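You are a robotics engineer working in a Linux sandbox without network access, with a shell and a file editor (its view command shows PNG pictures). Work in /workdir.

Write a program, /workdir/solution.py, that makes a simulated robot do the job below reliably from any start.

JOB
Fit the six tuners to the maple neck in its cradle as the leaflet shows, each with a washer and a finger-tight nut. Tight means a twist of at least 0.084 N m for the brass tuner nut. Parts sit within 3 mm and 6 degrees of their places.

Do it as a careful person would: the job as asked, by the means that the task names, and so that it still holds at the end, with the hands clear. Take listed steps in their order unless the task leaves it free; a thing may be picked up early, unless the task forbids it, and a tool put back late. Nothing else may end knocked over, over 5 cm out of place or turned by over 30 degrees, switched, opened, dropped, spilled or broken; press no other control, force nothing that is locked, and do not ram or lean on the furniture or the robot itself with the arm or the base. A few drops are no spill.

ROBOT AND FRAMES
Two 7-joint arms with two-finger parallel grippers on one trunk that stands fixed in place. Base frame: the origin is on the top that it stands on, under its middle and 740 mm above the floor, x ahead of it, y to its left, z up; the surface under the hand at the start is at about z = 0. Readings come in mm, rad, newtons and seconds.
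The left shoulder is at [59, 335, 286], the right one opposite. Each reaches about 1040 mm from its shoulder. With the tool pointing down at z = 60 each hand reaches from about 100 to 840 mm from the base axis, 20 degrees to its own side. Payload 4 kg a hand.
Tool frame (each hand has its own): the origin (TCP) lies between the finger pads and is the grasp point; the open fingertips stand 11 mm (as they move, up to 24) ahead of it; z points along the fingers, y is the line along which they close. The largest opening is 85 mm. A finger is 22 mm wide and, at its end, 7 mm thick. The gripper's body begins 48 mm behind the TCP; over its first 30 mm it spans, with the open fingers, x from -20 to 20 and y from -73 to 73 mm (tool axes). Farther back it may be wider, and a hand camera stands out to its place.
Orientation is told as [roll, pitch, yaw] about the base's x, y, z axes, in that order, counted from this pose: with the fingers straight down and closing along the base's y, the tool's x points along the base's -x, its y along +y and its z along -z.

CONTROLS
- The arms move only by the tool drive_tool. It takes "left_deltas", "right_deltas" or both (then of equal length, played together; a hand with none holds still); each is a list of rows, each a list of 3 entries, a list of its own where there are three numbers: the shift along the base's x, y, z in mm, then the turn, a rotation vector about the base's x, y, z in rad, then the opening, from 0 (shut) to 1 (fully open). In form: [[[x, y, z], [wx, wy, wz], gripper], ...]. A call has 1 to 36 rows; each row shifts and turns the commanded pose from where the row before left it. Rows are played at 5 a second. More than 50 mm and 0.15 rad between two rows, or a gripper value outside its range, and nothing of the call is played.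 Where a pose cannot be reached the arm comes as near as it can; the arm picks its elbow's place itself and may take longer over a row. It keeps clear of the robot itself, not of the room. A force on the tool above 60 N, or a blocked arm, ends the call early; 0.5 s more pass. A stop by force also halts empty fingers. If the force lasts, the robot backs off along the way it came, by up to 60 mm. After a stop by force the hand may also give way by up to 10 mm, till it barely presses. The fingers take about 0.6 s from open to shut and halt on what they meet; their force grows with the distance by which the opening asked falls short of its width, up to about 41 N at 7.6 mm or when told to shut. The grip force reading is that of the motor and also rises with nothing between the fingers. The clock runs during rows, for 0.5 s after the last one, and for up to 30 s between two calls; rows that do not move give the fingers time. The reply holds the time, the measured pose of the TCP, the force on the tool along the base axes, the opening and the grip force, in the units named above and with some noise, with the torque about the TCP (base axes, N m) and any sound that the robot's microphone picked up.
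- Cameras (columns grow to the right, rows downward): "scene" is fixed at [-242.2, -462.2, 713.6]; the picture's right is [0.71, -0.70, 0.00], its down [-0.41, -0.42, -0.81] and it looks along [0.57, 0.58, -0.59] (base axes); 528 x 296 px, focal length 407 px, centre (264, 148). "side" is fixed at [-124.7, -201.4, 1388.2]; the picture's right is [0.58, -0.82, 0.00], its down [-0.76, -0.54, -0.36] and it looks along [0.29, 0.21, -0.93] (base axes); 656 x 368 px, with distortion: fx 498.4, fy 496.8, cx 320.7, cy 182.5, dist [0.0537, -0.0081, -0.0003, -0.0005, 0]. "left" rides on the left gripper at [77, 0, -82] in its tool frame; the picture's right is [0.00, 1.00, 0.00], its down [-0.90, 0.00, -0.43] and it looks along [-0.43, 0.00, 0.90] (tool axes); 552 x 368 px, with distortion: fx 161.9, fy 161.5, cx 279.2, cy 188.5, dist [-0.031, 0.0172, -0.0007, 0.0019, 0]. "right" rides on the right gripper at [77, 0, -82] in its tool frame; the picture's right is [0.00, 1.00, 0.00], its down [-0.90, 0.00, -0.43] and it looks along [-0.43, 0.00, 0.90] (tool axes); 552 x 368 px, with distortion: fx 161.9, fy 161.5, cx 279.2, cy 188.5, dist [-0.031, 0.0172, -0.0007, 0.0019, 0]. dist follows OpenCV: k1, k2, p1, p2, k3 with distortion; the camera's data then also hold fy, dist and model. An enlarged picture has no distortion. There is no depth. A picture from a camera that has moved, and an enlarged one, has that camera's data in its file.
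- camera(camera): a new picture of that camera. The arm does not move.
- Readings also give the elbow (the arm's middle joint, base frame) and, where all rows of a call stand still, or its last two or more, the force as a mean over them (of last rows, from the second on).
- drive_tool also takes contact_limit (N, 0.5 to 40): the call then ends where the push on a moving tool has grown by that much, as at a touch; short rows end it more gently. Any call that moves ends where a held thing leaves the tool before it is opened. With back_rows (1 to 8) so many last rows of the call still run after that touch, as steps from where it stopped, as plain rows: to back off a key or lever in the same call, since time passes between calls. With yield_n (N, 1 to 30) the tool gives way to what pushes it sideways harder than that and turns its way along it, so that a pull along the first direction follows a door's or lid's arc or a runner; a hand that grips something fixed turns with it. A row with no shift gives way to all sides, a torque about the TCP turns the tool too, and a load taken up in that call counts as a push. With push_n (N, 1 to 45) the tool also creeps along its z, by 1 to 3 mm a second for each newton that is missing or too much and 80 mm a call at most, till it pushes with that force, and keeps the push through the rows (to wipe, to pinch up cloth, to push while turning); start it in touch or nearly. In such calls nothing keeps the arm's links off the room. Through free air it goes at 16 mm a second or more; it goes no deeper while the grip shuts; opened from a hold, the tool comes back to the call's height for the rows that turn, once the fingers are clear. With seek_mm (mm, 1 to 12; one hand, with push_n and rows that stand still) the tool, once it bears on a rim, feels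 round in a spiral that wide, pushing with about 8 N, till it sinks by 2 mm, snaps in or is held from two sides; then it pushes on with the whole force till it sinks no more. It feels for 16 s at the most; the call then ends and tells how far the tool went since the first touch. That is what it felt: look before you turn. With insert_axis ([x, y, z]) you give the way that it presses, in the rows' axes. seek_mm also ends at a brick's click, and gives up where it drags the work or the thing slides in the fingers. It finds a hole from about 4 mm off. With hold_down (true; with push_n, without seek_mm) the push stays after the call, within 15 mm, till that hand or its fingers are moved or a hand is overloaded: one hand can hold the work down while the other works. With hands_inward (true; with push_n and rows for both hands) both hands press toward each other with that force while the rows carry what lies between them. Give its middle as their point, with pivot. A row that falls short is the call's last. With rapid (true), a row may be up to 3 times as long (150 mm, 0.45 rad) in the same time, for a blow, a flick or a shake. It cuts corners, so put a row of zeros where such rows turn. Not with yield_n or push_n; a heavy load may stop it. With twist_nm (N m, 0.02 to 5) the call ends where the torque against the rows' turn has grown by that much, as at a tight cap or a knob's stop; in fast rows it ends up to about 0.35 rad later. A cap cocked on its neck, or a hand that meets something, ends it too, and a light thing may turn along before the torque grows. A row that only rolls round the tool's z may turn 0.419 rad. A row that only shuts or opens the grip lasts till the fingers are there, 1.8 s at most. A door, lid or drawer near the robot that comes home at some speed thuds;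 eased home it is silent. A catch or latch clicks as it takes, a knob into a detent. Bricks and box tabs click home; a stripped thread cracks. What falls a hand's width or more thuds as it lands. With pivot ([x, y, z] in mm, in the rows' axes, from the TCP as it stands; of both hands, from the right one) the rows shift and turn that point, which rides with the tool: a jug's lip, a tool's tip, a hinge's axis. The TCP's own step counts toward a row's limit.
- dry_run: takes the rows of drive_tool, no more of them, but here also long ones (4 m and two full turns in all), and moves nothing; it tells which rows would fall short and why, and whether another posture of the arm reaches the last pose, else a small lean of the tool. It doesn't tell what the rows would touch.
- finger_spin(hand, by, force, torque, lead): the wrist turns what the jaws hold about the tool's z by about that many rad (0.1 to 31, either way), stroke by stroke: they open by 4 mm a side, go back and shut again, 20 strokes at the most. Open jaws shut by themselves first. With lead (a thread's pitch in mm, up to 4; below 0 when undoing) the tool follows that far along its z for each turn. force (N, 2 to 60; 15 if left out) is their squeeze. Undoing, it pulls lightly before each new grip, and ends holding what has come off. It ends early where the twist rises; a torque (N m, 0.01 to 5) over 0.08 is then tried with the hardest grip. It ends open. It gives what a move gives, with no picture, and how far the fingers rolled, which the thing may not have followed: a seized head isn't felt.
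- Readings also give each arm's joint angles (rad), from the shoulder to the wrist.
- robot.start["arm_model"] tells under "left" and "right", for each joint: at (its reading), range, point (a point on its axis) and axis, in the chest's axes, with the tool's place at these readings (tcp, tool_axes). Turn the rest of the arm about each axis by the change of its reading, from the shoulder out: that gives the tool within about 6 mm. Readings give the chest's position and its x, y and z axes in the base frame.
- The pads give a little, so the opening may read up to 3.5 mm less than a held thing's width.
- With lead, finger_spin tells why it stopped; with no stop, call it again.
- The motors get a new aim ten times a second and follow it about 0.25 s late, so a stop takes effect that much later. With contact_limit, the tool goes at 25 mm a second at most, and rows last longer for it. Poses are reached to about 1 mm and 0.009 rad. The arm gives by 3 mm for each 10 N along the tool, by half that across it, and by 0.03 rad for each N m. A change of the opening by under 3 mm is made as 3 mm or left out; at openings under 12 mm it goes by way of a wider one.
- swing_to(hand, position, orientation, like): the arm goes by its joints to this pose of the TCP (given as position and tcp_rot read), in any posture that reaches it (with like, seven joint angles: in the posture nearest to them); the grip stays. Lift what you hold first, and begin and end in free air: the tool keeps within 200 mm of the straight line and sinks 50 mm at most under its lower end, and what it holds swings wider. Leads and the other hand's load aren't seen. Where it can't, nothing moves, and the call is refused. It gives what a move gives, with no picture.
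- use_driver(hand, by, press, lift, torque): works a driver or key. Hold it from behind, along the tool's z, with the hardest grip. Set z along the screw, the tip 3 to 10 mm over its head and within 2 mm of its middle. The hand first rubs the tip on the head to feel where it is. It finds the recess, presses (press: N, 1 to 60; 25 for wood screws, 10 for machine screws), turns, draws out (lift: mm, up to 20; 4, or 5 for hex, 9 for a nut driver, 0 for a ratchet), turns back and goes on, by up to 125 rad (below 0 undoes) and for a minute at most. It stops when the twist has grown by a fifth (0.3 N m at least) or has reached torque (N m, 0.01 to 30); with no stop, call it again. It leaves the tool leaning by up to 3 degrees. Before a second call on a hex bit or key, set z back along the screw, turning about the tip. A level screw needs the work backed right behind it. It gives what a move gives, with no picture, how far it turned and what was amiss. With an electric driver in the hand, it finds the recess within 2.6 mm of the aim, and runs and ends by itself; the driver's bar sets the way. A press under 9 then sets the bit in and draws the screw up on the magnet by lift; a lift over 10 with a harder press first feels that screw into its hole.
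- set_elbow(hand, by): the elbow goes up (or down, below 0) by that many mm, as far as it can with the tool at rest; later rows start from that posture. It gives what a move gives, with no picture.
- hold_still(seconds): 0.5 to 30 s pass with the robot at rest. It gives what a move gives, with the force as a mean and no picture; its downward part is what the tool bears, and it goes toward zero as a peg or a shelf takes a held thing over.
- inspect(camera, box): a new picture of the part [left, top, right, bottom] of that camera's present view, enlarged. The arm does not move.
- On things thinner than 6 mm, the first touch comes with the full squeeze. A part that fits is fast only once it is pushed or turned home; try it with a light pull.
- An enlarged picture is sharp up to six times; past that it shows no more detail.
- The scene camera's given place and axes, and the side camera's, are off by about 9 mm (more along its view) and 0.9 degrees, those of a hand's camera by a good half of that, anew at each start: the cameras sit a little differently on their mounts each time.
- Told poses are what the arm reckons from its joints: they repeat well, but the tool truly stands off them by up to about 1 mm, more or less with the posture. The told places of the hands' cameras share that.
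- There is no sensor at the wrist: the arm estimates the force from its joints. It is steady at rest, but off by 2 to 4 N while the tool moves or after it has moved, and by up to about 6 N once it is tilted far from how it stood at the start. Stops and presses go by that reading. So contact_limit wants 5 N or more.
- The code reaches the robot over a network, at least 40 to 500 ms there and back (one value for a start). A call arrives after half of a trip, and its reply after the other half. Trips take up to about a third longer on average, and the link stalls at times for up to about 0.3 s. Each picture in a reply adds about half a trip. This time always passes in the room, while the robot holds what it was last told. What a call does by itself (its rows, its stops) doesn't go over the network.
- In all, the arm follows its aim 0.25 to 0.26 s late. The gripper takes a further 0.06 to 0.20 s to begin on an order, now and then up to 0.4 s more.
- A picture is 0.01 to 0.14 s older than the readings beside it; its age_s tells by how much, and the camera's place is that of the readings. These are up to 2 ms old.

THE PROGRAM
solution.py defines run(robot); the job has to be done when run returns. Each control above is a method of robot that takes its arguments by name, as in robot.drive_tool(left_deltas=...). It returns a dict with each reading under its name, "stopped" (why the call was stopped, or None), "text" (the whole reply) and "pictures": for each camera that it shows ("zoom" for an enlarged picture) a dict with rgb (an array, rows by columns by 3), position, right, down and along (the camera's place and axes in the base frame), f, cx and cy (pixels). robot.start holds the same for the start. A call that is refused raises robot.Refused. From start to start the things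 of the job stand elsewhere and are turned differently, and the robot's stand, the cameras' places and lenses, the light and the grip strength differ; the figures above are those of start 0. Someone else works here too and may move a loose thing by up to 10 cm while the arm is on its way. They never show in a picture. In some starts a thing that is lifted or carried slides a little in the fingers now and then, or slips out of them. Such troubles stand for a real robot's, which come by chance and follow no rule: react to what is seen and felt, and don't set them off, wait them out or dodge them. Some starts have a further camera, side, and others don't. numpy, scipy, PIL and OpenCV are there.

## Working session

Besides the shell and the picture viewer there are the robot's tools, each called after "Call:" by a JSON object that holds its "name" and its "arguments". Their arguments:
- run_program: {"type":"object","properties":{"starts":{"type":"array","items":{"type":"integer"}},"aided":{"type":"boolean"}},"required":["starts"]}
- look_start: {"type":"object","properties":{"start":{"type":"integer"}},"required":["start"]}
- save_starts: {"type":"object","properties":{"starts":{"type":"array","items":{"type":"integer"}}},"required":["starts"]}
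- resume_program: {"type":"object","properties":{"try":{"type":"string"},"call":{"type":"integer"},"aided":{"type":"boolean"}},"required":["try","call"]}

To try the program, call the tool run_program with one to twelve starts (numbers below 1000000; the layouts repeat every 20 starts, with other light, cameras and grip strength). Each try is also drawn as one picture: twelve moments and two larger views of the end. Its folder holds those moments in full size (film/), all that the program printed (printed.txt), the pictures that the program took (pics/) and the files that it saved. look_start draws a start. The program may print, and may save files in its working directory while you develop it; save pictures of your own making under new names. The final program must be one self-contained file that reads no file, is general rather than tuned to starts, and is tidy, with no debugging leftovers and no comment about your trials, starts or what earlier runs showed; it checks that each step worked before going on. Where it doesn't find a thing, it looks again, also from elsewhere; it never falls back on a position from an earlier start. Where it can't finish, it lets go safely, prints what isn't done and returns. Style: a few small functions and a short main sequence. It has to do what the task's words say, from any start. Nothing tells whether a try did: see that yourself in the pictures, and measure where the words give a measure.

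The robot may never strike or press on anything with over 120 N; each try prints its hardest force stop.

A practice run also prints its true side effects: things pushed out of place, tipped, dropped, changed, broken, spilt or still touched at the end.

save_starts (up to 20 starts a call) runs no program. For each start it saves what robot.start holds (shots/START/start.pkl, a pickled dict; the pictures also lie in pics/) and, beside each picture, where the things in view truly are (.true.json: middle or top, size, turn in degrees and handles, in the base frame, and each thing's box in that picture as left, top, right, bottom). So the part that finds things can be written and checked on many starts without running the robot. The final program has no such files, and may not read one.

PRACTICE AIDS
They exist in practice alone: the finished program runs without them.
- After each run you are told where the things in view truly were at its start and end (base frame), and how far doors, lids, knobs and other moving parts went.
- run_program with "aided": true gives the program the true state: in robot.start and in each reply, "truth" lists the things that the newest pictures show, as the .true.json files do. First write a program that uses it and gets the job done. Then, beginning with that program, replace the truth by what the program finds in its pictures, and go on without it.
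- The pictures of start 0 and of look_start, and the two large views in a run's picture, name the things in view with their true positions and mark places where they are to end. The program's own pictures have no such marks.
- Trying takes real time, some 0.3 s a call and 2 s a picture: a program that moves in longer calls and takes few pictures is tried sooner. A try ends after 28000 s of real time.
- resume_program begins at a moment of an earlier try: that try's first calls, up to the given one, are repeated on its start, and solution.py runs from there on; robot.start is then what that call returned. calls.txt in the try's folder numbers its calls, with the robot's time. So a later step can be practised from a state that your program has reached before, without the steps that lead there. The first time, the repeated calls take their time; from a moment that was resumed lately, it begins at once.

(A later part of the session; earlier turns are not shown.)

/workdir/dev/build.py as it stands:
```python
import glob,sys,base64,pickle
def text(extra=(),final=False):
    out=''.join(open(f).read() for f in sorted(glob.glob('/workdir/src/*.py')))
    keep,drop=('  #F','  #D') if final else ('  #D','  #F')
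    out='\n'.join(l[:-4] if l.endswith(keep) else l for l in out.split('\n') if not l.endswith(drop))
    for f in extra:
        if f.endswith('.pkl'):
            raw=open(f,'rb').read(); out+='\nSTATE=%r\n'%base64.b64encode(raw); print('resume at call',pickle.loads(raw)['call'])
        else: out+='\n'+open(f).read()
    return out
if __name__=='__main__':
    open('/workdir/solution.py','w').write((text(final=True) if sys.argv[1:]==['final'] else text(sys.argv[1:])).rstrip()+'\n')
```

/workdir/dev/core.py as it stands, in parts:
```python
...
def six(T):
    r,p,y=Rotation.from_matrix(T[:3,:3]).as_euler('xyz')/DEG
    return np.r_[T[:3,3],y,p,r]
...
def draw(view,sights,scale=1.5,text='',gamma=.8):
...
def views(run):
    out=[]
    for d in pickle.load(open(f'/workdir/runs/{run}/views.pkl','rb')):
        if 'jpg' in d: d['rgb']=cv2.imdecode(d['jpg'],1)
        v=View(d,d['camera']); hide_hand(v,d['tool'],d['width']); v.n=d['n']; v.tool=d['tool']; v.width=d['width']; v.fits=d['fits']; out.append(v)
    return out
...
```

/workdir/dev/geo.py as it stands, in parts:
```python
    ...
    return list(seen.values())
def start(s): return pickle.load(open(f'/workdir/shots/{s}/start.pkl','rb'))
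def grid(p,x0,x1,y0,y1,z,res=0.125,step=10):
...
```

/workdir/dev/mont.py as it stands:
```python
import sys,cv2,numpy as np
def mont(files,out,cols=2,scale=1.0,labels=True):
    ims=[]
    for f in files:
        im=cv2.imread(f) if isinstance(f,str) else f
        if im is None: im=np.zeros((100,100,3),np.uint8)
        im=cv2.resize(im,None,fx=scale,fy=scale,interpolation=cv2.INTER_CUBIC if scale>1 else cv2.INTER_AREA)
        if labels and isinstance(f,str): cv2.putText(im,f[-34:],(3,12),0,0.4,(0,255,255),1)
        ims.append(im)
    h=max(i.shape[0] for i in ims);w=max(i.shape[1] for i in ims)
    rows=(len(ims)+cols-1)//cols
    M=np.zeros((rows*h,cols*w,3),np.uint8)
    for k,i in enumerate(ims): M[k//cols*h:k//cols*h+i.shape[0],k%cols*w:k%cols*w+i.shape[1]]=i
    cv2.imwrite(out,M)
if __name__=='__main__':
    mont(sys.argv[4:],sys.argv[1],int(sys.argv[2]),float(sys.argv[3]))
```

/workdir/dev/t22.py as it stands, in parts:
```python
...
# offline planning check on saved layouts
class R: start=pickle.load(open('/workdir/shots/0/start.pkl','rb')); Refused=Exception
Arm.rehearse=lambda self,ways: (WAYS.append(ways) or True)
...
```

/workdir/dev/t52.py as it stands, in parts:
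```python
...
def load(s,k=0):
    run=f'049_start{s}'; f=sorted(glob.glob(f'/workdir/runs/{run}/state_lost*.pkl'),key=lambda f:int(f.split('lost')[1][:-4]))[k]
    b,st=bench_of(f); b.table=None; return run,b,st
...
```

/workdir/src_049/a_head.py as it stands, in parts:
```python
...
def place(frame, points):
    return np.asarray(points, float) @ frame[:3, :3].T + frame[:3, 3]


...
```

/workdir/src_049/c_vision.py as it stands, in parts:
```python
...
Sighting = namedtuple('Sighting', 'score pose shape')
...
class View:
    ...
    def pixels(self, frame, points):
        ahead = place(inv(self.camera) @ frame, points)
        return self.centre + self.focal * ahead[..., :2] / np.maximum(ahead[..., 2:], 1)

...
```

Call:
{"name": "run_program", "arguments": {"starts": [20,26,29,32,33,36,34,38,23,27], "aided": true}}

```text
start 20: the program ran to its end; ended at 1771 s after 854 calls; force stops 0; side effects: none; picture: runs/050_start20/film.png
truly, at the start (base frame, mm): fretted maple neck middle [415.0, 75.0, 15.0], turned -89.0 degrees; bass side tuner middle [321.0, 303.0, 22.0], turned -135.0 degrees; tuner washer middle [296.0, 123.0, 21.0], turned -93.0 degrees; bass side tuner middle [320.0, 428.0, 22.0], turned -177.0 degrees; tuner washer middle [294.0, 83.0, 21.0], turned -93.0 degrees; bass side tuner middle [175.0, 526.0, 22.0], turned -33.0 degrees; tuner washer middle [292.0, 43.0, 21.0], turned -93.0 degrees; treble side tuner middle [291.0, 615.0, 22.0], turned -121.0 degrees; tuner washer middle [290.0, 3.0, 21.0], turned -93.0 degrees; treble side tuner middle [264.0, 557.0, 22.0], turned -76.0 degrees; tuner washer middle [288.0, -37.0, 21.0], turned -93.0 degrees; treble side tuner middle [129.0, 399.0, 22.0], turned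 -150.0 degrees; tuner washer middle [286.0, -77.0, 21.0], turned -93.0 degrees; brass tuner nut middle [338.0, 121.0, 23.0], turned -93.0 degrees; brass tuner nut middle [336.0, 81.0, 23.0], turned -93.0 degrees; brass tuner nut middle [334.0, 41.0, 23.0], turned -93.0 degrees
truly, at the end (base frame, mm): fretted maple neck middle [207.0, 68.0, 40.0], turned -90.0 degrees; bass side tuner middle [246.0, 251.0, 36.0], turned -92.0 degrees; tuner washer middle [229.0, 255.0, 40.0], turned -98.0 degrees; bass side tuner middle [246.0, 293.0, 36.0], turned -93.0 degrees; tuner washer middle [229.0, 297.0, 40.0], turned -100.0 degrees; bass side tuner middle [246.0, 335.0, 36.0], turned -90.0 degrees; tuner washer middle [229.0, 339.0, 40.0], turned -95.0 degrees; treble side tuner middle [168.0, 294.0, 36.0], turned -91.0 degrees; tuner washer middle [185.0, 255.0, 40.0], turned -100.0 degrees; treble side tuner middle [168.0, 336.0, 36.0], turned -92.0 degrees; tuner washer middle [185.0, 297.0, 40.0], turned -93.0 degrees; treble side tuner middle [168.0, 252.0, 36.0], turned -92.0 degrees; tuner washer middle [185.0, 339.0, 40.0], turned -86.0 degrees; brass tuner nut middle [229.0, 255.0, 44.0], turned -2.0 degrees; brass tuner nut middle [229.0, 297.0, 44.0], turned 73.0 degrees; brass tuner nut middle [229.0, 339.0, 44.0], turned -122.0 degrees
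Setback: the right hand did not get to its place.
All six tuners are fitted.
real 1358 calls 854 MB 189

start 26: the program ran to its end; ended at 309 s after 120 calls; force stops 0; side effects: none; picture: runs/050_start26/film.png
truly, at the start (base frame, mm): fretted maple neck middle [465.0, 113.0, 15.0], turned -89.0 degrees; bass side tuner middle [368.0, 307.0, 22.0], turned 76.0 degrees; tuner washer middle [336.0, 174.0, 21.0], turned -88.0 degrees; bass side tuner middle [460.0, 502.0, 22.0], turned -123.0 degrees; tuner washer middle [338.0, 134.0, 21.0], turned -88.0 degrees; bass side tuner middle [555.0, 465.0, 22.0], turned -18.0 degrees; tuner washer middle [339.0, 94.0, 21.0], turned -88.0 degrees; treble side tuner middle [30.0, 481.0, 22.0], turned -47.0 degrees; tuner washer middle [341.0, 54.0, 21.0], turned -88.0 degrees; treble side tuner middle [304.0, 502.0, 22.0], turned 91.0 degrees; tuner washer middle [342.0, 14.0, 21.0], turned -88.0 degrees; treble side tuner middle [122.0, 437.0, 22.0], turned -33.0 degrees; tuner washer middle [344.0, -26.0, 21.0], turned -88.0 degrees; brass tuner nut middle [378.0, 176.0, 23.0], turned -88.0 degrees; brass tuner nut middle [380.0, 136.0, 23.0], turned -88.0 degrees; brass tuner nut middle [381.0, 96.0, 23.0], turned -88.0 degrees
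truly, at the end (base frame, mm): fretted maple neck middle [465.0, 113.0, 15.0], turned -89.0 degrees; bass side tuner middle [368.0, 307.0, 22.0], turned 76.0 degrees; tuner washer middle [336.0, 174.0, 21.0], turned -88.0 degrees; bass side tuner middle [460.0, 502.0, 22.0], turned -123.0 degrees; tuner washer middle [338.0, 134.0, 21.0], turned -88.0 degrees; bass side tuner middle [555.0, 465.0, 22.0], turned -18.0 degrees; tuner washer middle [339.0, 94.0, 21.0], turned -88.0 degrees; treble side tuner middle [30.0, 481.0, 22.0], turned -47.0 degrees; tuner washer middle [341.0, 54.0, 21.0], turned -88.0 degrees; treble side tuner middle [304.0, 502.0, 22.0], turned 91.0 degrees; tuner washer middle [342.0, 14.0, 21.0], turned -88.0 degrees; treble side tuner middle [122.0, 437.0, 22.0], turned -33.0 degrees; tuner washer middle [344.0, -26.0, 21.0], turned -88.0 degrees; brass tuner nut middle [378.0, 176.0, 23.0], turned -88.0 degrees; brass tuner nut middle [380.0, 136.0, 23.0], turned -88.0 degrees; brass tuner nut middle [381.0, 96.0, 23.0], turned -88.0 degrees
Setback: the cradle, the neck, the rack or a tuner is not to be seen.
Not done: finding the parts, the tuners, the neck, the washers, the nuts, tightening the nuts
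real 296 calls 120 MB 160

start 29: the program ran to its end; ended at 1780 s after 817 calls; force stops 0; side effects: none; picture: runs/050_start29/film.png
truly, at the start (base frame, mm): fretted maple neck middle [434.0, 30.0, 15.0], turned -90.0 degrees; bass side tuner middle [194.0, 432.0, 22.0], turned 85.0 degrees; tuner washer middle [314.0, 102.0, 21.0], turned -91.0 degrees; bass side tuner middle [301.0, 601.0, 22.0], turned -74.0 degrees; tuner washer middle [313.0, 62.0, 21.0], turned -91.0 degrees; bass side tuner middle [248.0, 503.0, 22.0], turned -125.0 degrees; tuner washer middle [313.0, 22.0, 21.0], turned -91.0 degrees; treble side tuner middle [334.0, 358.0, 22.0], turned -39.0 degrees; tuner washer middle [312.0, -18.0, 21.0], turned -91.0 degrees; treble side tuner middle [129.0, 224.0, 22.0], turned -10.0 degrees; tuner washer middle [312.0, -58.0, 21.0], turned -91.0 degrees; treble side tuner middle [396.0, 448.0, 22.0], turned 117.0 degrees; tuner washer middle [311.0, -98.0, 21.0], turned -91.0 degrees; brass tuner nut middle [356.0, 101.0, 23.0], turned -91.0 degrees; brass tuner nut middle [355.0, 61.0, 23.0], turned -91.0 degrees; brass tuner nut middle [355.0, 21.0, 23.0], turned -91.0 degrees
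truly, at the end (base frame, mm): fretted maple neck middle [208.0, 68.0, 40.0], turned -90.0 degrees; bass side tuner middle [246.0, 251.0, 36.0], turned -92.0 degrees; tuner washer middle [229.0, 255.0, 40.0], turned 28.0 degrees; bass side tuner middle [246.0, 335.0, 36.0], turned -92.0 degrees; tuner washer middle [229.0, 297.0, 40.0], turned -90.0 degrees; bass side tuner middle [246.0, 293.0, 36.0], turned -91.0 degrees; tuner washer middle [229.0, 339.0, 40.0], turned -91.0 degrees; treble side tuner middle [168.0, 294.0, 36.0], turned -92.0 degrees; tuner washer middle [185.0, 255.0, 40.0], turned -90.0 degrees; treble side tuner middle [168.0, 252.0, 36.0], turned -91.0 degrees; tuner washer middle [185.0, 297.0, 40.0], turned -89.0 degrees; treble side tuner middle [168.0, 335.0, 36.0], turned -90.0 degrees; tuner washer middle [185.0, 340.0, 40.0], turned -83.0 degrees; brass tuner nut middle [229.0, 255.0, 44.0], turned -6.0 degrees; brass tuner nut middle [229.0, 297.0, 44.0], turned 69.0 degrees; brass tuner nut middle [229.0, 339.0, 44.0], turned -128.0 degrees
Setback: the right hand did not get to its place.
All six tuners are fitted.
real 1373 calls 817 MB 189

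start 32: the program ran to its end; ended at 1913 s after 807 calls; force stops 0; side effects: none; picture: runs/050_start32/film.png
truly, at the start (base frame, mm): fretted maple neck middle [433.0, 85.0, 15.0], turned -90.0 degrees; bass side tuner middle [285.0, 435.0, 22.0], turned 142.0 degrees; tuner washer middle [300.0, 88.0, 21.0], turned -86.0 degrees; bass side tuner middle [111.0, 475.0, 22.0], turned 72.0 degrees; tuner washer middle [302.0, 48.0, 21.0], turned -86.0 degrees; bass side tuner middle [431.0, 451.0, 22.0], turned 119.0 degrees; tuner washer middle [305.0, 8.0, 21.0], turned -86.0 degrees; treble side tuner middle [354.0, 262.0, 22.0], turned -162.0 degrees; tuner washer middle [308.0, -32.0, 21.0], turned -86.0 degrees; treble side tuner middle [213.0, 520.0, 22.0], turned -47.0 degrees; tuner washer middle [311.0, -72.0, 21.0], turned -86.0 degrees; treble side tuner middle [121.0, 597.0, 22.0], turned -163.0 degrees; tuner washer middle [314.0, -112.0, 21.0], turned -86.0 degrees; brass tuner nut middle [341.0, 91.0, 23.0], turned -86.0 degrees; brass tuner nut middle [344.0, 51.0, 23.0], turned -86.0 degrees; brass tuner nut middle [347.0, 11.0, 23.0], turned -86.0 degrees
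truly, at the end (base frame, mm): fretted maple neck middle [208.0, 68.0, 40.0], turned -90.0 degrees; bass side tuner middle [246.0, 251.0, 36.0], turned -93.0 degrees; tuner washer middle [229.0, 256.0, 40.0], turned 18.0 degrees; bass side tuner middle [246.0, 293.0, 36.0], turned -93.0 degrees; tuner washer middle [229.0, 297.0, 40.0], turned -114.0 degrees; bass side tuner middle [246.0, 335.0, 36.0], turned -91.0 degrees; tuner washer middle [229.0, 339.0, 40.0], turned -89.0 degrees; treble side tuner middle [168.0, 252.0, 36.0], turned -90.0 degrees; tuner washer middle [186.0, 255.0, 40.0], turned -93.0 degrees; treble side tuner middle [168.0, 336.0, 36.0], turned -92.0 degrees; tuner washer middle [185.0, 297.0, 40.0], turned -88.0 degrees; treble side tuner middle [168.0, 294.0, 36.0], turned -91.0 degrees; tuner washer middle [185.0, 339.0, 40.0], turned -87.0 degrees; brass tuner nut middle [229.0, 255.0, 44.0], turned -3.0 degrees; brass tuner nut middle [229.0, 297.0, 44.0], turned 75.0 degrees; brass tuner nut middle [229.0, 339.0, 44.0], turned -118.0 degrees
Setback: a tuner is not where it was.
Setback: the right hand did not get to its place.
All six tuners are fitted.
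real 1473 calls 807 MB 192

start 33: the program ran to its end; ended at 1423 s after 613 calls; force stops 0; side effects: none; picture: runs/050_start33/film.png
truly, at the start (base frame, mm): fretted maple neck middle [370.0, 331.0, 15.0], turned -91.0 degrees; bass side tuner middle [441.0, 753.0, 22.0], turned 49.0 degrees; tuner washer middle [243.0, 400.0, 21.0], turned -89.0 degrees; bass side tuner middle [116.0, 914.0, 22.0], turned 64.0 degrees; tuner washer middle [244.0, 360.0, 21.0], turned -89.0 degrees; bass side tuner middle [278.0, 908.0, 22.0], turned 157.0 degrees; tuner washer middle [245.0, 320.0, 21.0], turned -89.0 degrees; treble side tuner middle [4.0, 731.0, 22.0], turned 143.0 degrees; tuner washer middle [246.0, 280.0, 21.0], turned -89.0 degrees; treble side tuner middle [270.0, 630.0, 22.0], turned -72.0 degrees; tuner washer middle [247.0, 240.0, 21.0], turned -89.0 degrees; treble side tuner middle [256.0, 696.0, 22.0], turned 172.0 degrees; tuner washer middle [248.0, 200.0, 21.0], turned -89.0 degrees; brass tuner nut middle [285.0, 401.0, 23.0], turned -89.0 degrees; brass tuner nut middle [286.0, 361.0, 23.0], turned -89.0 degrees; brass tuner nut middle [287.0, 321.0, 23.0], turned -89.0 degrees
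truly, at the end (base frame, mm): fretted maple neck middle [158.0, 368.0, 40.0], turned -90.0 degrees; bass side tuner middle [196.0, 593.0, 36.0], turned -92.0 degrees; tuner washer middle [179.0, 555.0, 40.0], turned -84.0 degrees; bass side tuner middle [196.0, 551.0, 36.0], turned -92.0 degrees; tuner washer middle [179.0, 597.0, 40.0], turned -102.0 degrees; bass side tuner middle [196.0, 635.0, 36.0], turned -92.0 degrees; tuner washer middle [179.0, 639.0, 40.0], turned -90.0 degrees; treble side tuner middle [118.0, 552.0, 36.0], turned -93.0 degrees; tuner washer middle [135.0, 555.0, 40.0], turned -89.0 degrees; treble side tuner middle [118.0, 636.0, 36.0], turned -93.0 degrees; tuner washer middle [135.0, 597.0, 40.0], turned -81.0 degrees; treble side tuner middle [118.0, 594.0, 36.0], turned -93.0 degrees; tuner washer middle [135.0, 639.0, 40.0], turned -85.0 degrees; brass tuner nut middle [179.0, 555.0, 44.0], turned -123.0 degrees; brass tuner nut middle [179.0, 597.0, 44.0], turned -122.0 degrees; brass tuner nut middle [179.0, 639.0, 44.0], turned -121.0 degrees
All six tuners are fitted.
real 1083 calls 613 MB 181

start 36: the program ran to its end; ended at 353 s after 129 calls; force stops 0; side effects: none; picture: runs/050_start36/film.png
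truly, at the start (base frame, mm): fretted maple neck middle [369.0, 312.0, 15.0], turned -90.0 degrees; bass side tuner middle [-19.0, 678.0, 22.0], turned 162.0 degrees; tuner washer middle [252.0, 460.0, 21.0], turned -92.0 degrees; bass side tuner middle [8.0, 598.0, 22.0], turned 57.0 degrees; tuner washer middle [250.0, 420.0, 21.0], turned -92.0 degrees; bass side tuner middle [207.0, 819.0, 22.0], turned -26.0 degrees; tuner washer middle [248.0, 380.0, 21.0], turned -92.0 degrees; treble side tuner middle [272.0, 555.0, 22.0], turned -42.0 degrees; tuner washer middle [247.0, 340.0, 21.0], turned -92.0 degrees; treble side tuner middle [131.0, 773.0, 22.0], turned 60.0 degrees; tuner washer middle [245.0, 300.0, 21.0], turned -92.0 degrees; treble side tuner middle [129.0, 917.0, 22.0], turned 148.0 degrees; tuner washer middle [243.0, 260.0, 21.0], turned -92.0 degrees; brass tuner nut middle [294.0, 458.0, 23.0], turned -92.0 degrees; brass tuner nut middle [292.0, 418.0, 23.0], turned -92.0 degrees; brass tuner nut middle [290.0, 378.0, 23.0], turned -92.0 degrees
truly, at the end (base frame, mm): fretted maple neck middle [369.0, 312.0, 15.0], turned -90.0 degrees; bass side tuner middle [-19.0, 678.0, 22.0], turned 162.0 degrees; tuner washer middle [252.0, 460.0, 21.0], turned -92.0 degrees; bass side tuner middle [8.0, 598.0, 22.0], turned 57.0 degrees; tuner washer middle [250.0, 420.0, 21.0], turned -92.0 degrees; bass side tuner middle [207.0, 819.0, 22.0], turned -26.0 degrees; tuner washer middle [248.0, 380.0, 21.0], turned -92.0 degrees; treble side tuner middle [272.0, 555.0, 22.0], turned -42.0 degrees; tuner washer middle [247.0, 340.0, 21.0], turned -92.0 degrees; treble side tuner middle [131.0, 773.0, 22.0], turned 60.0 degrees; tuner washer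 middle [245.0, 300.0, 21.0], turned -92.0 degrees; treble side tuner middle [129.0, 917.0, 22.0], turned 148.0 degrees; tuner washer middle [243.0, 260.0, 21.0], turned -92.0 degrees; brass tuner nut middle [294.0, 458.0, 23.0], turned -92.0 degrees; brass tuner nut middle [292.0, 418.0, 23.0], turned -92.0 degrees; brass tuner nut middle [290.0, 378.0, 23.0], turned -92.0 degrees
Setback: the cradle, the neck, the rack or a tuner is not to be seen.
Not done: finding the parts, the tuners, the neck, the washers, the nuts, tightening the nuts
real 299 calls 129 MB 158

start 34: the program ran to its end; ended at 1511 s after 667 calls; force stops 0; side effects: none; picture: runs/050_start34/film.png
truly, at the start (base frame, mm): fretted maple neck middle [379.0, 406.0, 15.0], turned -91.0 degrees; bass side tuner middle [273.0, 829.0, 22.0], turned 107.0 degrees; tuner washer middle [252.0, 420.0, 21.0], turned -91.0 degrees; bass side tuner middle [108.0, 798.0, 22.0], turned 109.0 degrees; tuner washer middle [251.0, 380.0, 21.0], turned -91.0 degrees; bass side tuner middle [267.0, 547.0, 22.0], turned -160.0 degrees; tuner washer middle [251.0, 340.0, 21.0], turned -91.0 degrees; treble side tuner middle [277.0, 923.0, 22.0], turned 127.0 degrees; tuner washer middle [250.0, 300.0, 21.0], turned -91.0 degrees; treble side tuner middle [-21.0, 531.0, 22.0], turned -114.0 degrees; tuner washer middle [249.0, 260.0, 21.0], turned -91.0 degrees; treble side tuner middle [-44.0, 450.0, 22.0], turned -72.0 degrees; tuner washer middle [248.0, 220.0, 21.0], turned -91.0 degrees; brass tuner nut middle [294.0, 419.0, 23.0], turned -91.0 degrees; brass tuner nut middle [293.0, 379.0, 23.0], turned -91.0 degrees; brass tuner nut middle [293.0, 339.0, 23.0], turned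 -91.0 degrees
truly, at the end (base frame, mm): fretted maple neck middle [157.0, 368.0, 40.0], turned -90.0 degrees; bass side tuner middle [196.0, 635.0, 36.0], turned -92.0 degrees; tuner washer middle [179.0, 555.0, 40.0], turned -92.0 degrees; bass side tuner middle [196.0, 593.0, 36.0], turned -92.0 degrees; tuner washer middle [179.0, 597.0, 40.0], turned -101.0 degrees; bass side tuner middle [196.0, 551.0, 36.0], turned -92.0 degrees; tuner washer middle [179.0, 639.0, 40.0], turned -96.0 degrees; treble side tuner middle [118.0, 636.0, 36.0], turned -92.0 degrees; tuner washer middle [135.0, 555.0, 40.0], turned -98.0 degrees; treble side tuner middle [118.0, 594.0, 36.0], turned -91.0 degrees; tuner washer middle [135.0, 597.0, 40.0], turned -91.0 degrees; treble side tuner middle [118.0, 552.0, 36.0], turned -93.0 degrees; tuner washer middle [135.0, 639.0, 40.0], turned -94.0 degrees; brass tuner nut middle [179.0, 555.0, 44.0], turned -129.0 degrees; brass tuner nut middle [179.0, 597.0, 44.0], turned -126.0 degrees; brass tuner nut middle [179.0, 639.0, 44.0], turned -128.0 degrees
Setback: a tuner is not where it was.
All six tuners are fitted.
real 1231 calls 667 MB 201

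start 38: the program ran to its end; ended at 329 s after 119 calls; force stops 0; side effects: none; picture: runs/050_start38/film.png
truly, at the start (base frame, mm): fretted maple neck middle [427.0, 382.0, 15.0], turned -89.0 degrees; bass side tuner middle [131.0, 750.0, 22.0], turned 46.0 degrees; tuner washer middle [305.0, 419.0, 21.0], turned -91.0 degrees; bass side tuner middle [48.0, 627.0, 22.0], turned 99.0 degrees; tuner washer middle [304.0, 379.0, 21.0], turned -91.0 degrees; bass side tuner middle [337.0, 662.0, 22.0], turned 140.0 degrees; tuner washer middle [303.0, 339.0, 21.0], turned -91.0 degrees; treble side tuner middle [247.0, 795.0, 22.0], turned -140.0 degrees; tuner washer middle [302.0, 299.0, 21.0], turned -91.0 degrees; treble side tuner middle [340.0, 495.0, 22.0], turned 86.0 degrees; tuner washer middle [301.0, 259.0, 21.0], turned -91.0 degrees; treble side tuner middle [77.0, 870.0, 22.0], turned 53.0 degrees; tuner washer middle [300.0, 219.0, 21.0], turned -91.0 degrees; brass tuner nut middle [347.0, 418.0, 23.0], turned -91.0 degrees; brass tuner nut middle [346.0, 378.0, 23.0], turned -91.0 degrees; brass tuner nut middle [345.0, 338.0, 23.0], turned -91.0 degrees
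truly, at the end (base frame, mm): fretted maple neck middle [427.0, 382.0, 15.0], turned -89.0 degrees; bass side tuner middle [131.0, 750.0, 22.0], turned 46.0 degrees; tuner washer middle [305.0, 419.0, 21.0], turned -91.0 degrees; bass side tuner middle [48.0, 627.0, 22.0], turned 99.0 degrees; tuner washer middle [304.0, 379.0, 21.0], turned -91.0 degrees; bass side tuner middle [337.0, 662.0, 22.0], turned 140.0 degrees; tuner washer middle [303.0, 339.0, 21.0], turned -91.0 degrees; treble side tuner middle [247.0, 795.0, 22.0], turned -140.0 degrees; tuner washer middle [302.0, 299.0, 21.0], turned -91.0 degrees; treble side tuner middle [340.0, 495.0, 22.0], turned 86.0 degrees; tuner washer middle [301.0, 259.0, 21.0], turned -91.0 degrees; treble side tuner middle [77.0, 870.0, 22.0], turned 53.0 degrees; tuner washer middle [300.0, 219.0, 21.0], turned -91.0 degrees; brass tuner nut middle [347.0, 418.0, 23.0], turned -91.0 degrees; brass tuner nut middle [346.0, 378.0, 23.0], turned -91.0 degrees; brass tuner nut middle [345.0, 338.0, 23.0], turned -91.0 degrees
Setback: the cradle, the neck, the rack or a tuner is not to be seen.
Not done: finding the parts, the tuners, the neck, the washers, the nuts, tightening the nuts
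real 299 calls 119 MB 158

start 23: the program ran to its end; ended at 328 s after 122 calls; force stops 0; side effects: none; picture: runs/050_start23/film.png
truly, at the start (base frame, mm): fretted maple neck middle [467.0, 45.0, 15.0], turned -88.0 degrees; bass side tuner middle [156.0, 302.0, 22.0], turned -153.0 degrees; tuner washer middle [346.0, 80.0, 21.0], turned -90.0 degrees; bass side tuner middle [260.0, 443.0, 22.0], turned 57.0 degrees; tuner washer middle [346.0, 40.0, 21.0], turned -90.0 degrees; bass side tuner middle [148.0, 583.0, 22.0], turned 91.0 degrees; tuner washer middle [346.0, 0.0, 21.0], turned -90.0 degrees; treble side tuner middle [374.0, 438.0, 22.0], turned -14.0 degrees; tuner washer middle [346.0, -40.0, 21.0], turned -90.0 degrees; treble side tuner middle [358.0, 190.0, 22.0], turned -47.0 degrees; tuner washer middle [346.0, -80.0, 21.0], turned -90.0 degrees; treble side tuner middle [300.0, 546.0, 22.0], turned 172.0 degrees; tuner washer middle [346.0, -120.0, 21.0], turned -90.0 degrees; brass tuner nut middle [388.0, 80.0, 23.0], turned -90.0 degrees; brass tuner nut middle [388.0, 40.0, 23.0], turned -90.0 degrees; brass tuner nut middle [388.0, 0.0, 23.0], turned -90.0 degrees
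truly, at the end (base frame, mm): fretted maple neck middle [467.0, 45.0, 15.0], turned -88.0 degrees; bass side tuner middle [156.0, 302.0, 22.0], turned -153.0 degrees; tuner washer middle [346.0, 80.0, 21.0], turned -90.0 degrees; bass side tuner middle [260.0, 443.0, 22.0], turned 57.0 degrees; tuner washer middle [346.0, 40.0, 21.0], turned -90.0 degrees; bass side tuner middle [148.0, 583.0, 22.0], turned 91.0 degrees; tuner washer middle [346.0, 0.0, 21.0], turned -90.0 degrees; treble side tuner middle [374.0, 438.0, 22.0], turned -14.0 degrees; tuner washer middle [346.0, -40.0, 21.0], turned -90.0 degrees; treble side tuner middle [358.0, 190.0, 22.0], turned -47.0 degrees; tuner washer middle [346.0, -80.0, 21.0], turned -90.0 degrees; treble side tuner middle [300.0, 546.0, 22.0], turned 172.0 degrees; tuner washer middle [346.0, -120.0, 21.0], turned -90.0 degrees; brass tuner nut middle [388.0, 0.0, 23.0], turned -90.0 degrees; brass tuner nut middle [388.0, -40.0, 23.0], turned -90.0 degrees; brass tuner nut middle [388.0, -80.0, 23.0], turned -90.0 degrees
Setback: the cradle, the neck, the rack or a tuner is not to be seen.
Not done: finding the parts, the tuners, the neck, the washers, the nuts, tightening the nuts
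real 300 calls 122 MB 160

start 27: the program ran to its end; ended at 1605 s after 729 calls; force stops 0; side effects: none; picture: runs/050_start27/film.png
truly, at the start (base frame, mm): fretted maple neck middle [471.0, -26.0, 15.0], turned -89.0 degrees; bass side tuner middle [376.0, 180.0, 22.0], turned 4.0 degrees; tuner washer middle [340.0, 61.0, 21.0], turned -90.0 degrees; bass side tuner middle [118.0, 232.0, 22.0], turned 117.0 degrees; tuner washer middle [340.0, 21.0, 21.0], turned -90.0 degrees; bass side tuner middle [430.0, 475.0, 22.0], turned 11.0 degrees; tuner washer middle [340.0, -19.0, 21.0], turned -90.0 degrees; treble side tuner middle [210.0, 396.0, 22.0], turned -174.0 degrees; tuner washer middle [340.0, -59.0, 21.0], turned -90.0 degrees; treble side tuner middle [386.0, 324.0, 22.0], turned 104.0 degrees; tuner washer middle [340.0, -99.0, 21.0], turned -90.0 degrees; treble side tuner middle [272.0, 511.0, 22.0], turned 0.0 degrees; tuner washer middle [340.0, -139.0, 21.0], turned -90.0 degrees; brass tuner nut middle [382.0, 61.0, 23.0], turned -90.0 degrees; brass tuner nut middle [382.0, 21.0, 23.0], turned -90.0 degrees; brass tuner nut middle [382.0, -19.0, 23.0], turned -90.0 degrees
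truly, at the end (base frame, mm): fretted maple neck middle [256.0, 18.0, 40.0], turned -90.0 degrees; bass side tuner middle [296.0, 243.0, 36.0], turned -92.0 degrees; tuner washer middle [279.0, 205.0, 40.0], turned -89.0 degrees; bass side tuner middle [296.0, 201.0, 36.0], turned -91.0 degrees; tuner washer middle [279.0, 247.0, 40.0], turned -10.0 degrees; bass side tuner middle [296.0, 285.0, 36.0], turned -92.0 degrees; tuner washer middle [279.0, 290.0, 40.0], turned -5.0 degrees; treble side tuner middle [218.0, 244.0, 36.0], turned -92.0 degrees; tuner washer middle [235.0, 205.0, 40.0], turned -158.0 degrees; treble side tuner middle [218.0, 202.0, 36.0], turned -92.0 degrees; tuner washer middle [235.0, 247.0, 40.0], turned -121.0 degrees; treble side tuner middle [217.0, 286.0, 36.0], turned -91.0 degrees; tuner washer middle [235.0, 289.0, 40.0], turned 45.0 degrees; brass tuner nut middle [279.0, 205.0, 44.0], turned -122.0 degrees; brass tuner nut middle [279.0, 247.0, 44.0], turned -122.0 degrees; brass tuner nut middle [279.0, 289.0, 44.0], turned -1.0 degrees
Setback: a part slipped out of the fingers.
All six tuners are fitted.
real 1341 calls 729 MB 196
```

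```bash
cd /workdir/dev; cat core.py | head -40; cat > t54.py <<'EOF'
from core import *
import sys
for run in sys.argv[1:]:
    L=pickle.load(open(f'/workdir/runs/{run}/views.pkl','rb'))
    C=pickle.load(open(f'/workdir/runs/{run}/calls.pkl','rb'))
    T={}
    for n,k,r in C[:130]:
        for d in r.get('truth',[]):
            if 'side tuner' in d['name']: T.setdefault((round(d['centre'][0],-1),round(d['centre'][1],-1)),[])
    best={}
    for v in L:
        if v['n']>135: break
        for s,p,e,name,st in v['fits']:
            if name=='tuner_shape':
                for k in T:
                    if norm(place(p,(18,0,0))[:2]-k)<20: T[k].append(round(float(s),2))
            else: best.setdefault(name,[]).append(round(float(s),2))
    print(run,{k:sorted(v)[::-1][:3] for k,v in best.items()}); print('    ',[(k,sorted(v)[::-1][:3]) for k,v in T.items()])
EOF
python3 t54.py 050_start{26,36,38,23,20,29,32,33,34,27} | cut -c1-330
```

```text
import sys; sys.path.insert(0,'/workdir/dev')
import build as _b, pickle, json, glob, time
exec(compile(_b.text(),'solution','exec'),globals())
from mont import mont
np.set_printoptions(precision=2,suppress=True,linewidth=170)
def six(T):
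    r,p,y=Rotation.from_matrix(T[:3,:3]).as_euler('xyz')/DEG
    return np.r_[T[:3,3],y,p,r]
def rgb(view): return np.clip(np.exp(view.image)-20,0,255).astype('u1')
def draw(view,sights,scale=1.5,text='',gamma=.8):
    im=(255*(rgb(view)[...,::-1]/255)**gamma).astype('u1')
    im=cv2.resize(im,None,fx=scale,fy=scale,interpolation=cv2.INTER_CUBIC)
    for s in sights:
        px=view.pixels(s.pose,s.shape(view.eye(s.pose)))[:,0]
        for u in px:
            if abs(u).max()<3000: cv2.circle(im,tuple(int(a) for a in ((u+.5)*scale-.5)*16),16,(0,0,255),-1,cv2.LINE_AA,4)
        u=px.mean(0)*scale
        if abs(u).max()<3000: cv2.putText(im,'%.2f'%s.score,(int(u[0]),int(u[1])),0,.45,(255,255,0),1)
    cv2.putText(im,text,(3,14),0,.45,(0,255,255),1)
    return im
def views(run):
    out=[]
    for d in pickle.load(open(f'/workdir/runs/{run}/views.pkl','rb')):
        if 'jpg' in d: d['rgb']=cv2.imdecode(d['jpg'],1)
        v=View(d,d['camera']); hide_hand(v,d['tool'],d['width']); v.n=d['n']; v.tool=d['tool']; v.width=d['width']; v.fits=d['fits']; out.append(v)
    return out
def overlay(v,least=.3,scale=1.):
    S=[Sighting(s,p,(lambda e:lambda eye:e)(e)) for s,p,e,name,st in v.fits if s>least]
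    im=draw(v,S,scale,'#%d'%v.n)
    c=cv2.findContours(cv2.resize(v.free,None,fx=scale,fy=scale,interpolation=0),cv2.RETR_LIST,cv2.CHAIN_APPROX_SIMPLE)[0]; cv2.drawContours(im,c,-1,(255,128,0),1)
    return im
def tsix(T): return six(T@FLIP)
050_start26 {'nest_shape': [0.79, 0.75, 0.75], 'head_shape': [0.63, 0.63, 0.61], 'rack_shape': [0.77, 0.76, 0.71]}
     [((370.0, 310.0), [0.75, 0.75, 0.69]), ((460.0, 500.0), [0.71, 0.69, 0.68]), ((560.0, 460.0), [0.65, 0.64, 0.63]), ((30.0, 480.0), [0.71, 0.71, 0.7]), ((300.0, 500.0), [0.68, 0.67, 0.66]), ((120.0, 440.0), [0.65, 0.65, 0.63])]
050_start36 {'nest_shape': [0.76, 0.72, 0.71], 'head_shape': [0.62, 0.59, 0.58], 'rack_shape': [0.78, 0.74, 0.66]}
     [((-20.0, 680.0), [0.67, 0.65, 0.56]), ((10.0, 600.0), [0.71, 0.69, 0.64]), ((210.0, 820.0), [0.71, 0.71, 0.65]), ((270.0, 560.0), [0.73, 0.69, 0.68]), ((130.0, 770.0), [0.72, 0.68, 0.65]), ((130.0, 920.0), [0.72, 0.66, 0.63])]
050_start38 {'nest_shape': [0.7, 0.7, 0.65], 'head_shape': [0.67, 0.6, 0.57], 'rack_shape': [0.73, 0.73, 0.71]}
     [((130.0, 750.0), [0.7, 0.68, 0.67]), ((50.0, 630.0), [0.71, 0.71, 0.68]), ((340.0, 660.0), [0.7, 0.67, 0.61]), ((250.0, 800.0), [0.69, 0.68, 0.53]), ((340.0, 500.0), [0.67, 0.63, 0.61]), ((80.0, 870.0), [0.72, 0.72, 0.57])]
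050_start23 {'nest_shape': [0.77, 0.75, 0.72], 'head_shape': [0.68, 0.68, 0.67], 'rack_shape': [0.79, 0.76, 0.75]}
     [((160.0, 300.0), [0.69, 0.65, 0.64]), ((260.0, 440.0), [0.71, 0.67, 0.61]), ((150.0, 580.0), [0.69, 0.67, 0.66]), ((370.0, 440.0), [0.73, 0.66, 0.66]), ((360.0, 190.0), [0.74, 0.66, 0.6]), ((300.0, 550.0), [0.74, 0.73, 0.67])]
050_start20 {'nest_shape': [0.83, 0.8, 0.8], 'head_shape': [0.8, 0.8, 0.51], 'rack_shape': [0.76, 0.73, 0.62]}
     [((320.0, 300.0), [0.74, 0.69, 0.63]), ((320.0, 430.0), [0.72, 0.68, 0.62]), ((180.0, 530.0), [0.78, 0.77, 0.73]), ((290.0, 620.0), [0.71, 0.61]), ((260.0, 560.0), [0.75, 0.71]), ((130.0, 400.0), [0.63, 0.61, 0.32]), ((250.0, 250.0), [0.74, 0.73, 0.73]), ((240.0, 250.0), [0.74, 0.73, 0.73]), ((320.0, 350.0), []), ((170.0, 2
050_start29 {'nest_shape': [0.77, 0.77, 0.71], 'head_shape': [0.75, 0.72, 0.49], 'rack_shape': [0.82, 0.78, 0.65]}
     [((190.0, 430.0), [0.59, 0.59, 0.46]), ((300.0, 600.0), [0.74, 0.62, 0.46]), ((250.0, 500.0), [0.67, 0.66]), ((330.0, 360.0), [0.76, 0.66, 0.31]), ((130.0, 220.0), [0.66, 0.66, 0.62]), ((400.0, 450.0), [0.7, 0.7, 0.63]), ((170.0, 250.0), [0.67, 0.66, 0.62]), ((200.0, 430.0), [0.59, 0.59, 0.46]), ((240.0, 250.0), [0.63, 0.46
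050_start32 {'nest_shape': [0.83, 0.82, 0.78], 'head_shape': [0.87, 0.86, 0.5], 'rack_shape': [0.81, 0.8, 0.7], 'fallen_shape': [0.84, 0.84, 0.84]}
     [((280.0, 440.0), [0.73, 0.61, 0.6]), ((110.0, 480.0), [0.63, 0.6, 0.01]), ((430.0, 450.0), [0.69, 0.68, 0.68]), ((350.0, 260.0), [0.71, 0.7, 0.35]), ((210.0, 520.0), [0.69, 0.69, 0.28]), ((120.0, 600.0), [0.72, 0.68]), ((170.0, 250.0), [0.78, 0.77, 0.76]), ((240.0, 250.0), [0.71, 0.69, 0.63]), ((250.0, 250.0), [0.71, 0.69,
050_start33 {'nest_shape': [0.87, 0.82, 0.79], 'head_shape': [0.88, 0.86, 0.47], 'rack_shape': [0.68, 0.68, 0.43]}
     [((440.0, 750.0), [0.75, 0.68, 0.64]), ((120.0, 910.0), [0.7, 0.67]), ((280.0, 910.0), [0.69, 0.69, 0.62]), ((0.0, 730.0), [0.7, 0.68, 0.68]), ((270.0, 630.0), [0.74, 0.72]), ((260.0, 700.0), [0.75, 0.72, 0.71]), ((120.0, 590.0), [0.8, 0.75, 0.69]), ((120.0, 640.0), [0.81, 0.73, 0.69]), ((120.0, 550.0), [0.76, 0.75, 0.67]),
050_start34 {'nest_shape': [0.8, 0.8, 0.77], 'head_shape': [0.83, 0.71, 0.5], 'rack_shape': [0.82, 0.82, 0.55], 'fallen_shape': [0.79, 0.79, 0.79]}
     [((270.0, 830.0), [0.68, 0.65, 0.64]), ((110.0, 800.0), [0.64, 0.62, 0.39]), ((270.0, 550.0), [0.75, 0.72, 0.47]), ((280.0, 920.0), [0.73, 0.72, 0.64]), ((-20.0, 530.0), [0.69, 0.68, 0.67]), ((-40.0, 450.0), [0.69, 0.64, 0.59]), ((240.0, 500.0), [0.69, 0.62, 0.62]), ((200.0, 550.0), [0.72, 0.67, 0.62])]
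050_start27 {'nest_shape': [0.85, 0.8, 0.8], 'head_shape': [0.84, 0.82, 0.54], 'rack_shape': [0.83, 0.81, 0.51]}
     [((380.0, 180.0), [0.72, 0.63, 0.59]), ((120.0, 230.0), [0.7, 0.63, 0.47]), ((430.0, 480.0), [0.7, 0.63, 0.39]), ((210.0, 400.0), [0.67, 0.57, 0.43]), ((390.0, 320.0), [0.69, 0.69, 0.68]), ((270.0, 510.0), [0.67, 0.41, 0.39]), ((300.0, 200.0), [0.74, 0.73, 0.72]), ((220.0, 200.0), [0.73, 0.73, 0.71]), ((240.0, 230.0), []), 
```

```bash
cd /workdir/dev; cat > t55.py <<'EOF'
from core import *
ims=[]
for run in sys.argv[1:]:
    best=(0,)
    for v in views(run):
        if v.n>135: break
        for s,p,e,name,st in v.fits:
            if name=='head_shape' and s>best[0]: best=(s,v,p,e)
    s,v,p,e=best; print(run,s,six(p))
    im=draw(v,[Sighting(s,p,head_shape)],2,run); raw=draw(v,[],2,run)
    c=((v.pixels(p,np.zeros((1,3)))[0])*2).astype(int)
    f=lambda im: cv2.getRectSubPix(im,(330,330),(float(c[0]),float(c[1])))
    ims.append(np.vstack([f(im),f(raw)]))
cv2.imwrite('/workdir/view/a.png',np.hstack(ims))
EOF
python3 t55.py 050_start{26,36,38,23,33}
```

```text
050_start26 0.6298051788241502 [462.56 342.43  14.5    0.53   0.     0.  ]
050_start36 0.6175810135050365 [370.4  541.23  14.5   -0.32   0.     0.  ]
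050_start38 0.6659425405256063 [423.82 610.21  14.5    0.88   0.     0.  ]
050_start23 0.6826520258812232 [462.65 273.04  14.5    1.56   0.     0.  ]
050_start33 0.8820627701686932 [374.26 560.66  14.5   -0.57   0.     0.  ]
```

View /workdir/view/a.png

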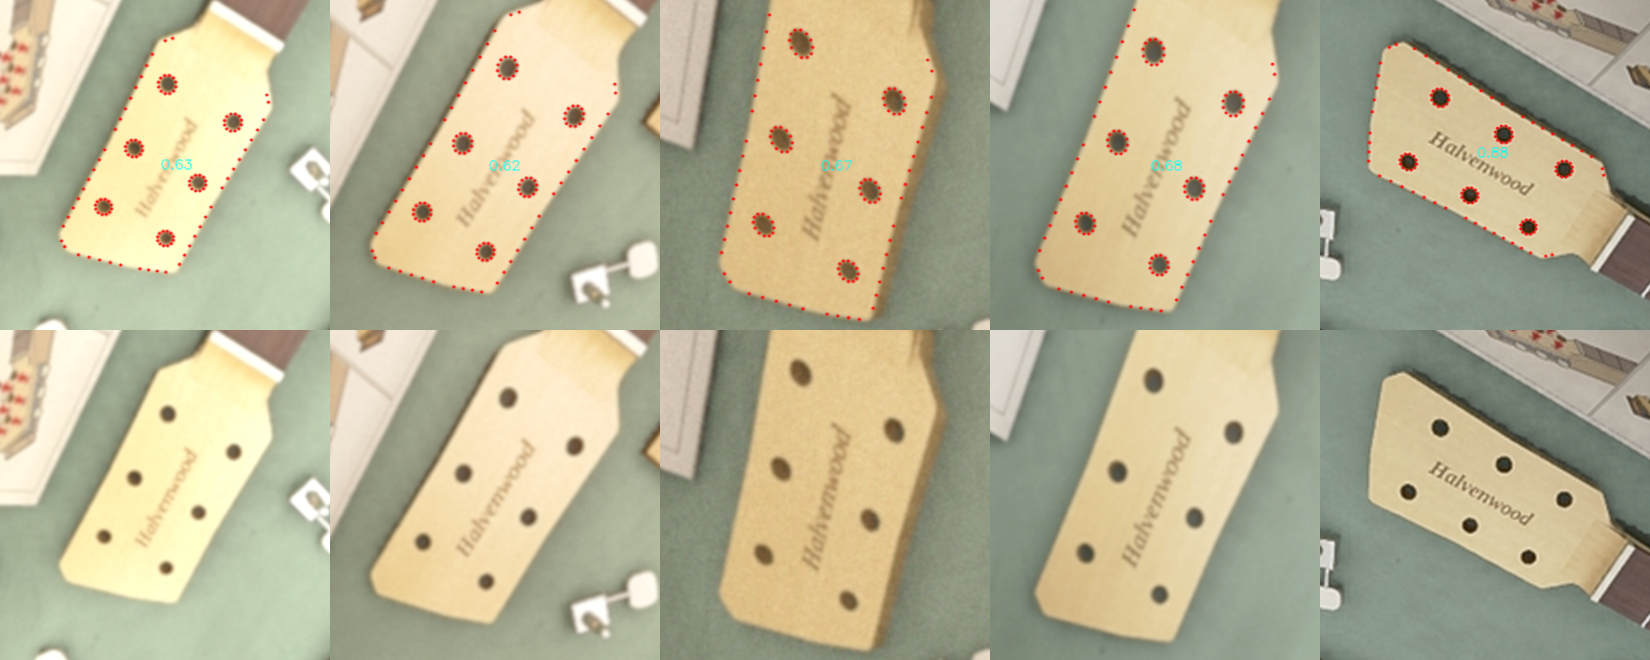

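Call:
{"name": "save_starts", "arguments": {"starts": [40,41,42,43,44,45,46,47,48,49,50,51,52,53,54,55,26,36,38,23]}}

```text
shots/40: start.pkl, pics/000_scene.true.json, pics/000_right.true.json, pics/000_left.true.json, pics/000_side.true.json
shots/41: start.pkl, pics/000_scene.true.json, pics/000_right.true.json, pics/000_left.true.json, pics/000_side.true.json
shots/42: start.pkl, pics/000_scene.true.json, pics/000_right.true.json, pics/000_left.true.json, pics/000_side.true.json
shots/43: start.pkl, pics/000_scene.true.json, pics/000_right.true.json, pics/000_left.true.json, pics/000_side.true.json
shots/44: start.pkl, pics/000_scene.true.json, pics/000_right.true.json, pics/000_left.true.json, pics/000_side.true.json
shots/45: start.pkl, pics/000_scene.true.json, pics/000_right.true.json, pics/000_left.true.json, pics/000_side.true.json
shots/46: start.pkl, pics/000_scene.true.json, pics/000_right.true.json, pics/000_left.true.json, pics/000_side.true.json
shots/47: start.pkl, pics/000_scene.true.json, pics/000_right.true.json, pics/000_left.true.json, pics/000_side.true.json
shots/48: start.pkl, pics/000_scene.true.json, pics/000_right.true.json, pics/000_left.true.json, pics/000_side.true.json
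shots/49: start.pkl, pics/000_scene.true.json, pics/000_right.true.json, pics/000_left.true.json, pics/000_side.true.json
shots/50: start.pkl, pics/000_scene.true.json, pics/000_right.true.json, pics/000_left.true.json, pics/000_side.true.json
shots/51: start.pkl, pics/000_scene.true.json, pics/000_right.true.json, pics/000_left.true.json, pics/000_side.true.json
shots/52: start.pkl, pics/000_scene.true.json, pics/000_right.true.json, pics/000_left.true.json, pics/000_side.true.json
shots/53: start.pkl, pics/000_scene.true.json, pics/000_right.true.json, pics/000_left.true.json, pics/000_side.true.json
shots/54: start.pkl, pics/000_scene.true.json, pics/000_right.true.json, pics/000_left.true.json, pics/000_side.true.json
shots/55: start.pkl, pics/000_scene.true.json, pics/000_right.true.json, pics/000_left.true.json, pics/000_side.true.json
shots/26: start.pkl, pics/000_scene.true.json, pics/000_right.true.json, pics/000_left.true.json, pics/000_side.true.json
shots/36: start.pkl, pics/000_scene.true.json, pics/000_right.true.json, pics/000_left.true.json, pics/000_side.true.json
shots/38: start.pkl, pics/000_scene.true.json, pics/000_right.true.json, pics/000_left.true.json, pics/000_side.true.json
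shots/23: start.pkl, pics/000_scene.true.json, pics/000_right.true.json, pics/000_left.true.json, pics/000_side.true.json
```

```bash
cd /workdir/dev; ls ../shots | tr '\n' ' '; cat > t56.py <<'EOF'
from core import *
import os
def sigma(im):
    g=im.astype('f4').mean(2)
    G=lambda s: ndimage.gaussian_gradient_magnitude(g,s)
    a,b=G(.8),G(2.)
    pk=(a>=ndimage.maximum_filter1d(a,5,0)-1e-4)|(a>=ndimage.maximum_filter1d(a,5,1)-1e-4)
    sel=pk&(b>np.percentile(b,95))
    r=np.percentile((a/b)[sel],30)
    return np.sqrt(max((4-.64*r*r)/(r*r-1),0))
ims=[]
for s in sorted(map(int,os.listdir('/workdir/shots'))):
    st=pickle.load(open(f'/workdir/shots/{s}/start.pkl','rb'))
    out=[]
    for c in('left','right'):
        im=st['pictures'][c]['rgb']; g=im.astype('f4')
        n=np.median(abs(g-cv2.blur(g,(3,3))))*1.5
        out.append('%.2f n%.1f b%3d f%d'%(sigma(im),n,im.mean(),st['pictures'][c]['f']))
    print(s,*out,end=' | ' if s%2==0 else '\n')
    if s>=20: ims.append(cv2.putText(st['pictures']['left']['rgb'][60:300,130:430,::-1].copy(),str(s),(3,14),0,.5,(0,0,255),1))
cv2.imwrite('/workdir/view/a.png',np.vstack([np.hstack(ims[i:i+5]) for i in range(0,20,5)]))
EOF
python3 t56.py
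```

```text
0 1 10 11 12 13 14 15 16 17 18 19 2 23 26 3 36 38 4 40 41 42 43 44 45 46 47 48 49 5 50 51 52 53 54 55 6 7 8 9 0 0.63 n1.2 b116 f161 0.37 n2.8 b127 f161 | 1 0.49 n1.5 b115 f161 0.88 n1.5 b124 f161
2 0.57 n2.2 b115 f161 0.68 n1.3 b117 f161 | 3 0.52 n1.0 b110 f161 1.13 n1.2 b102 f161
4 0.75 n1.0 b112 f161 0.61 n2.2 b111 f161 | 5 0.68 n1.8 b 83 f161 1.05 n1.3 b 95 f161
6 0.71 n2.3 b118 f161 0.86 n1.5 b115 f161 | 7 0.74 n1.2 b 95 f161 0.73 n2.5 b 96 f161
8 0.54 n1.0 b111 f161 0.71 n1.7 b115 f161 | 9 0.62 n1.0 b102 f161 0.63 n1.0 b124 f161
10 0.96 n1.7 b 97 f161 0.41 n1.2 b115 f161 | 11 0.45 n1.3 b103 f161 0.66 n2.3 b115 f161
12 0.67 n1.5 b 99 f161 0.87 n2.0 b103 f161 | 13 0.64 n1.3 b124 f161 0.95 n1.5 b135 f161
14 0.50 n1.0 b 97 f161 0.56 n1.3 b102 f161 | 15 0.69 n0.8 b108 f161 0.84 n2.0 b 99 f161
16 0.49 n1.0 b108 f161 0.68 n1.3 b130 f161 | 17 0.38 n1.0 b104 f161 0.59 n1.2 b101 f161
18 1.10 n1.3 b107 f161 0.71 n1.8 b103 f161 | 19 0.44 n1.0 b120 f161 0.75 n1.0 b129 f161
23 1.01 n0.8 b103 f161 0.63 n1.7 b127 f161
26 1.00 n1.0 b130 f161 0.66 n1.7 b131 f161 | 36 1.03 n1.2 b117 f161 0.70 n1.0 b106 f161 | 38 1.10 n2.3 b100 f161 0.68 n2.2 b109 f161 | 40 0.81 n1.0 b 81 f161 1.00 n2.0 b130 f161 | 41 0.51 n1.2 b107 f161 0.69 n1.7 b131 f161
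42 0.72 n1.2 b 86 f161 0.52 n1.2 b106 f161 | 43 0.38 n2.5 b109 f161 1.08 n0.8 b115 f161
44 0.80 n1.5 b100 f161 1.10 n1.3 b101 f161 | 45 0.67 n1.2 b101 f161 0.50 n1.8 b 98 f161
46 0.40 n1.0 b108 f161 0.75 n2.3 b113 f161 | 47 0.67 n1.2 b124 f161 0.75 n2.3 b123 f161
48 1.01 n1.8 b114 f161 1.04 n1.8 b109 f161 | 49 1.05 n0.8 b125 f161 0.52 n1.2 b118 f161
50 0.64 n1.2 b104 f161 0.60 n1.2 b115 f161 | 51 0.43 n1.8 b104 f161 0.70 n1.8 b114 f161
52 0.66 n1.3 b 92 f161 0.51 n1.7 b102 f161 | 53 0.73 n1.2 b130 f161 0.63 n1.3 b108 f161
54 0.70 n2.2 b113 f161 1.00 n1.3 b128 f161 | 55 0.46 n1.0 b106 f161 0.64 n2.0 b104 f161
```

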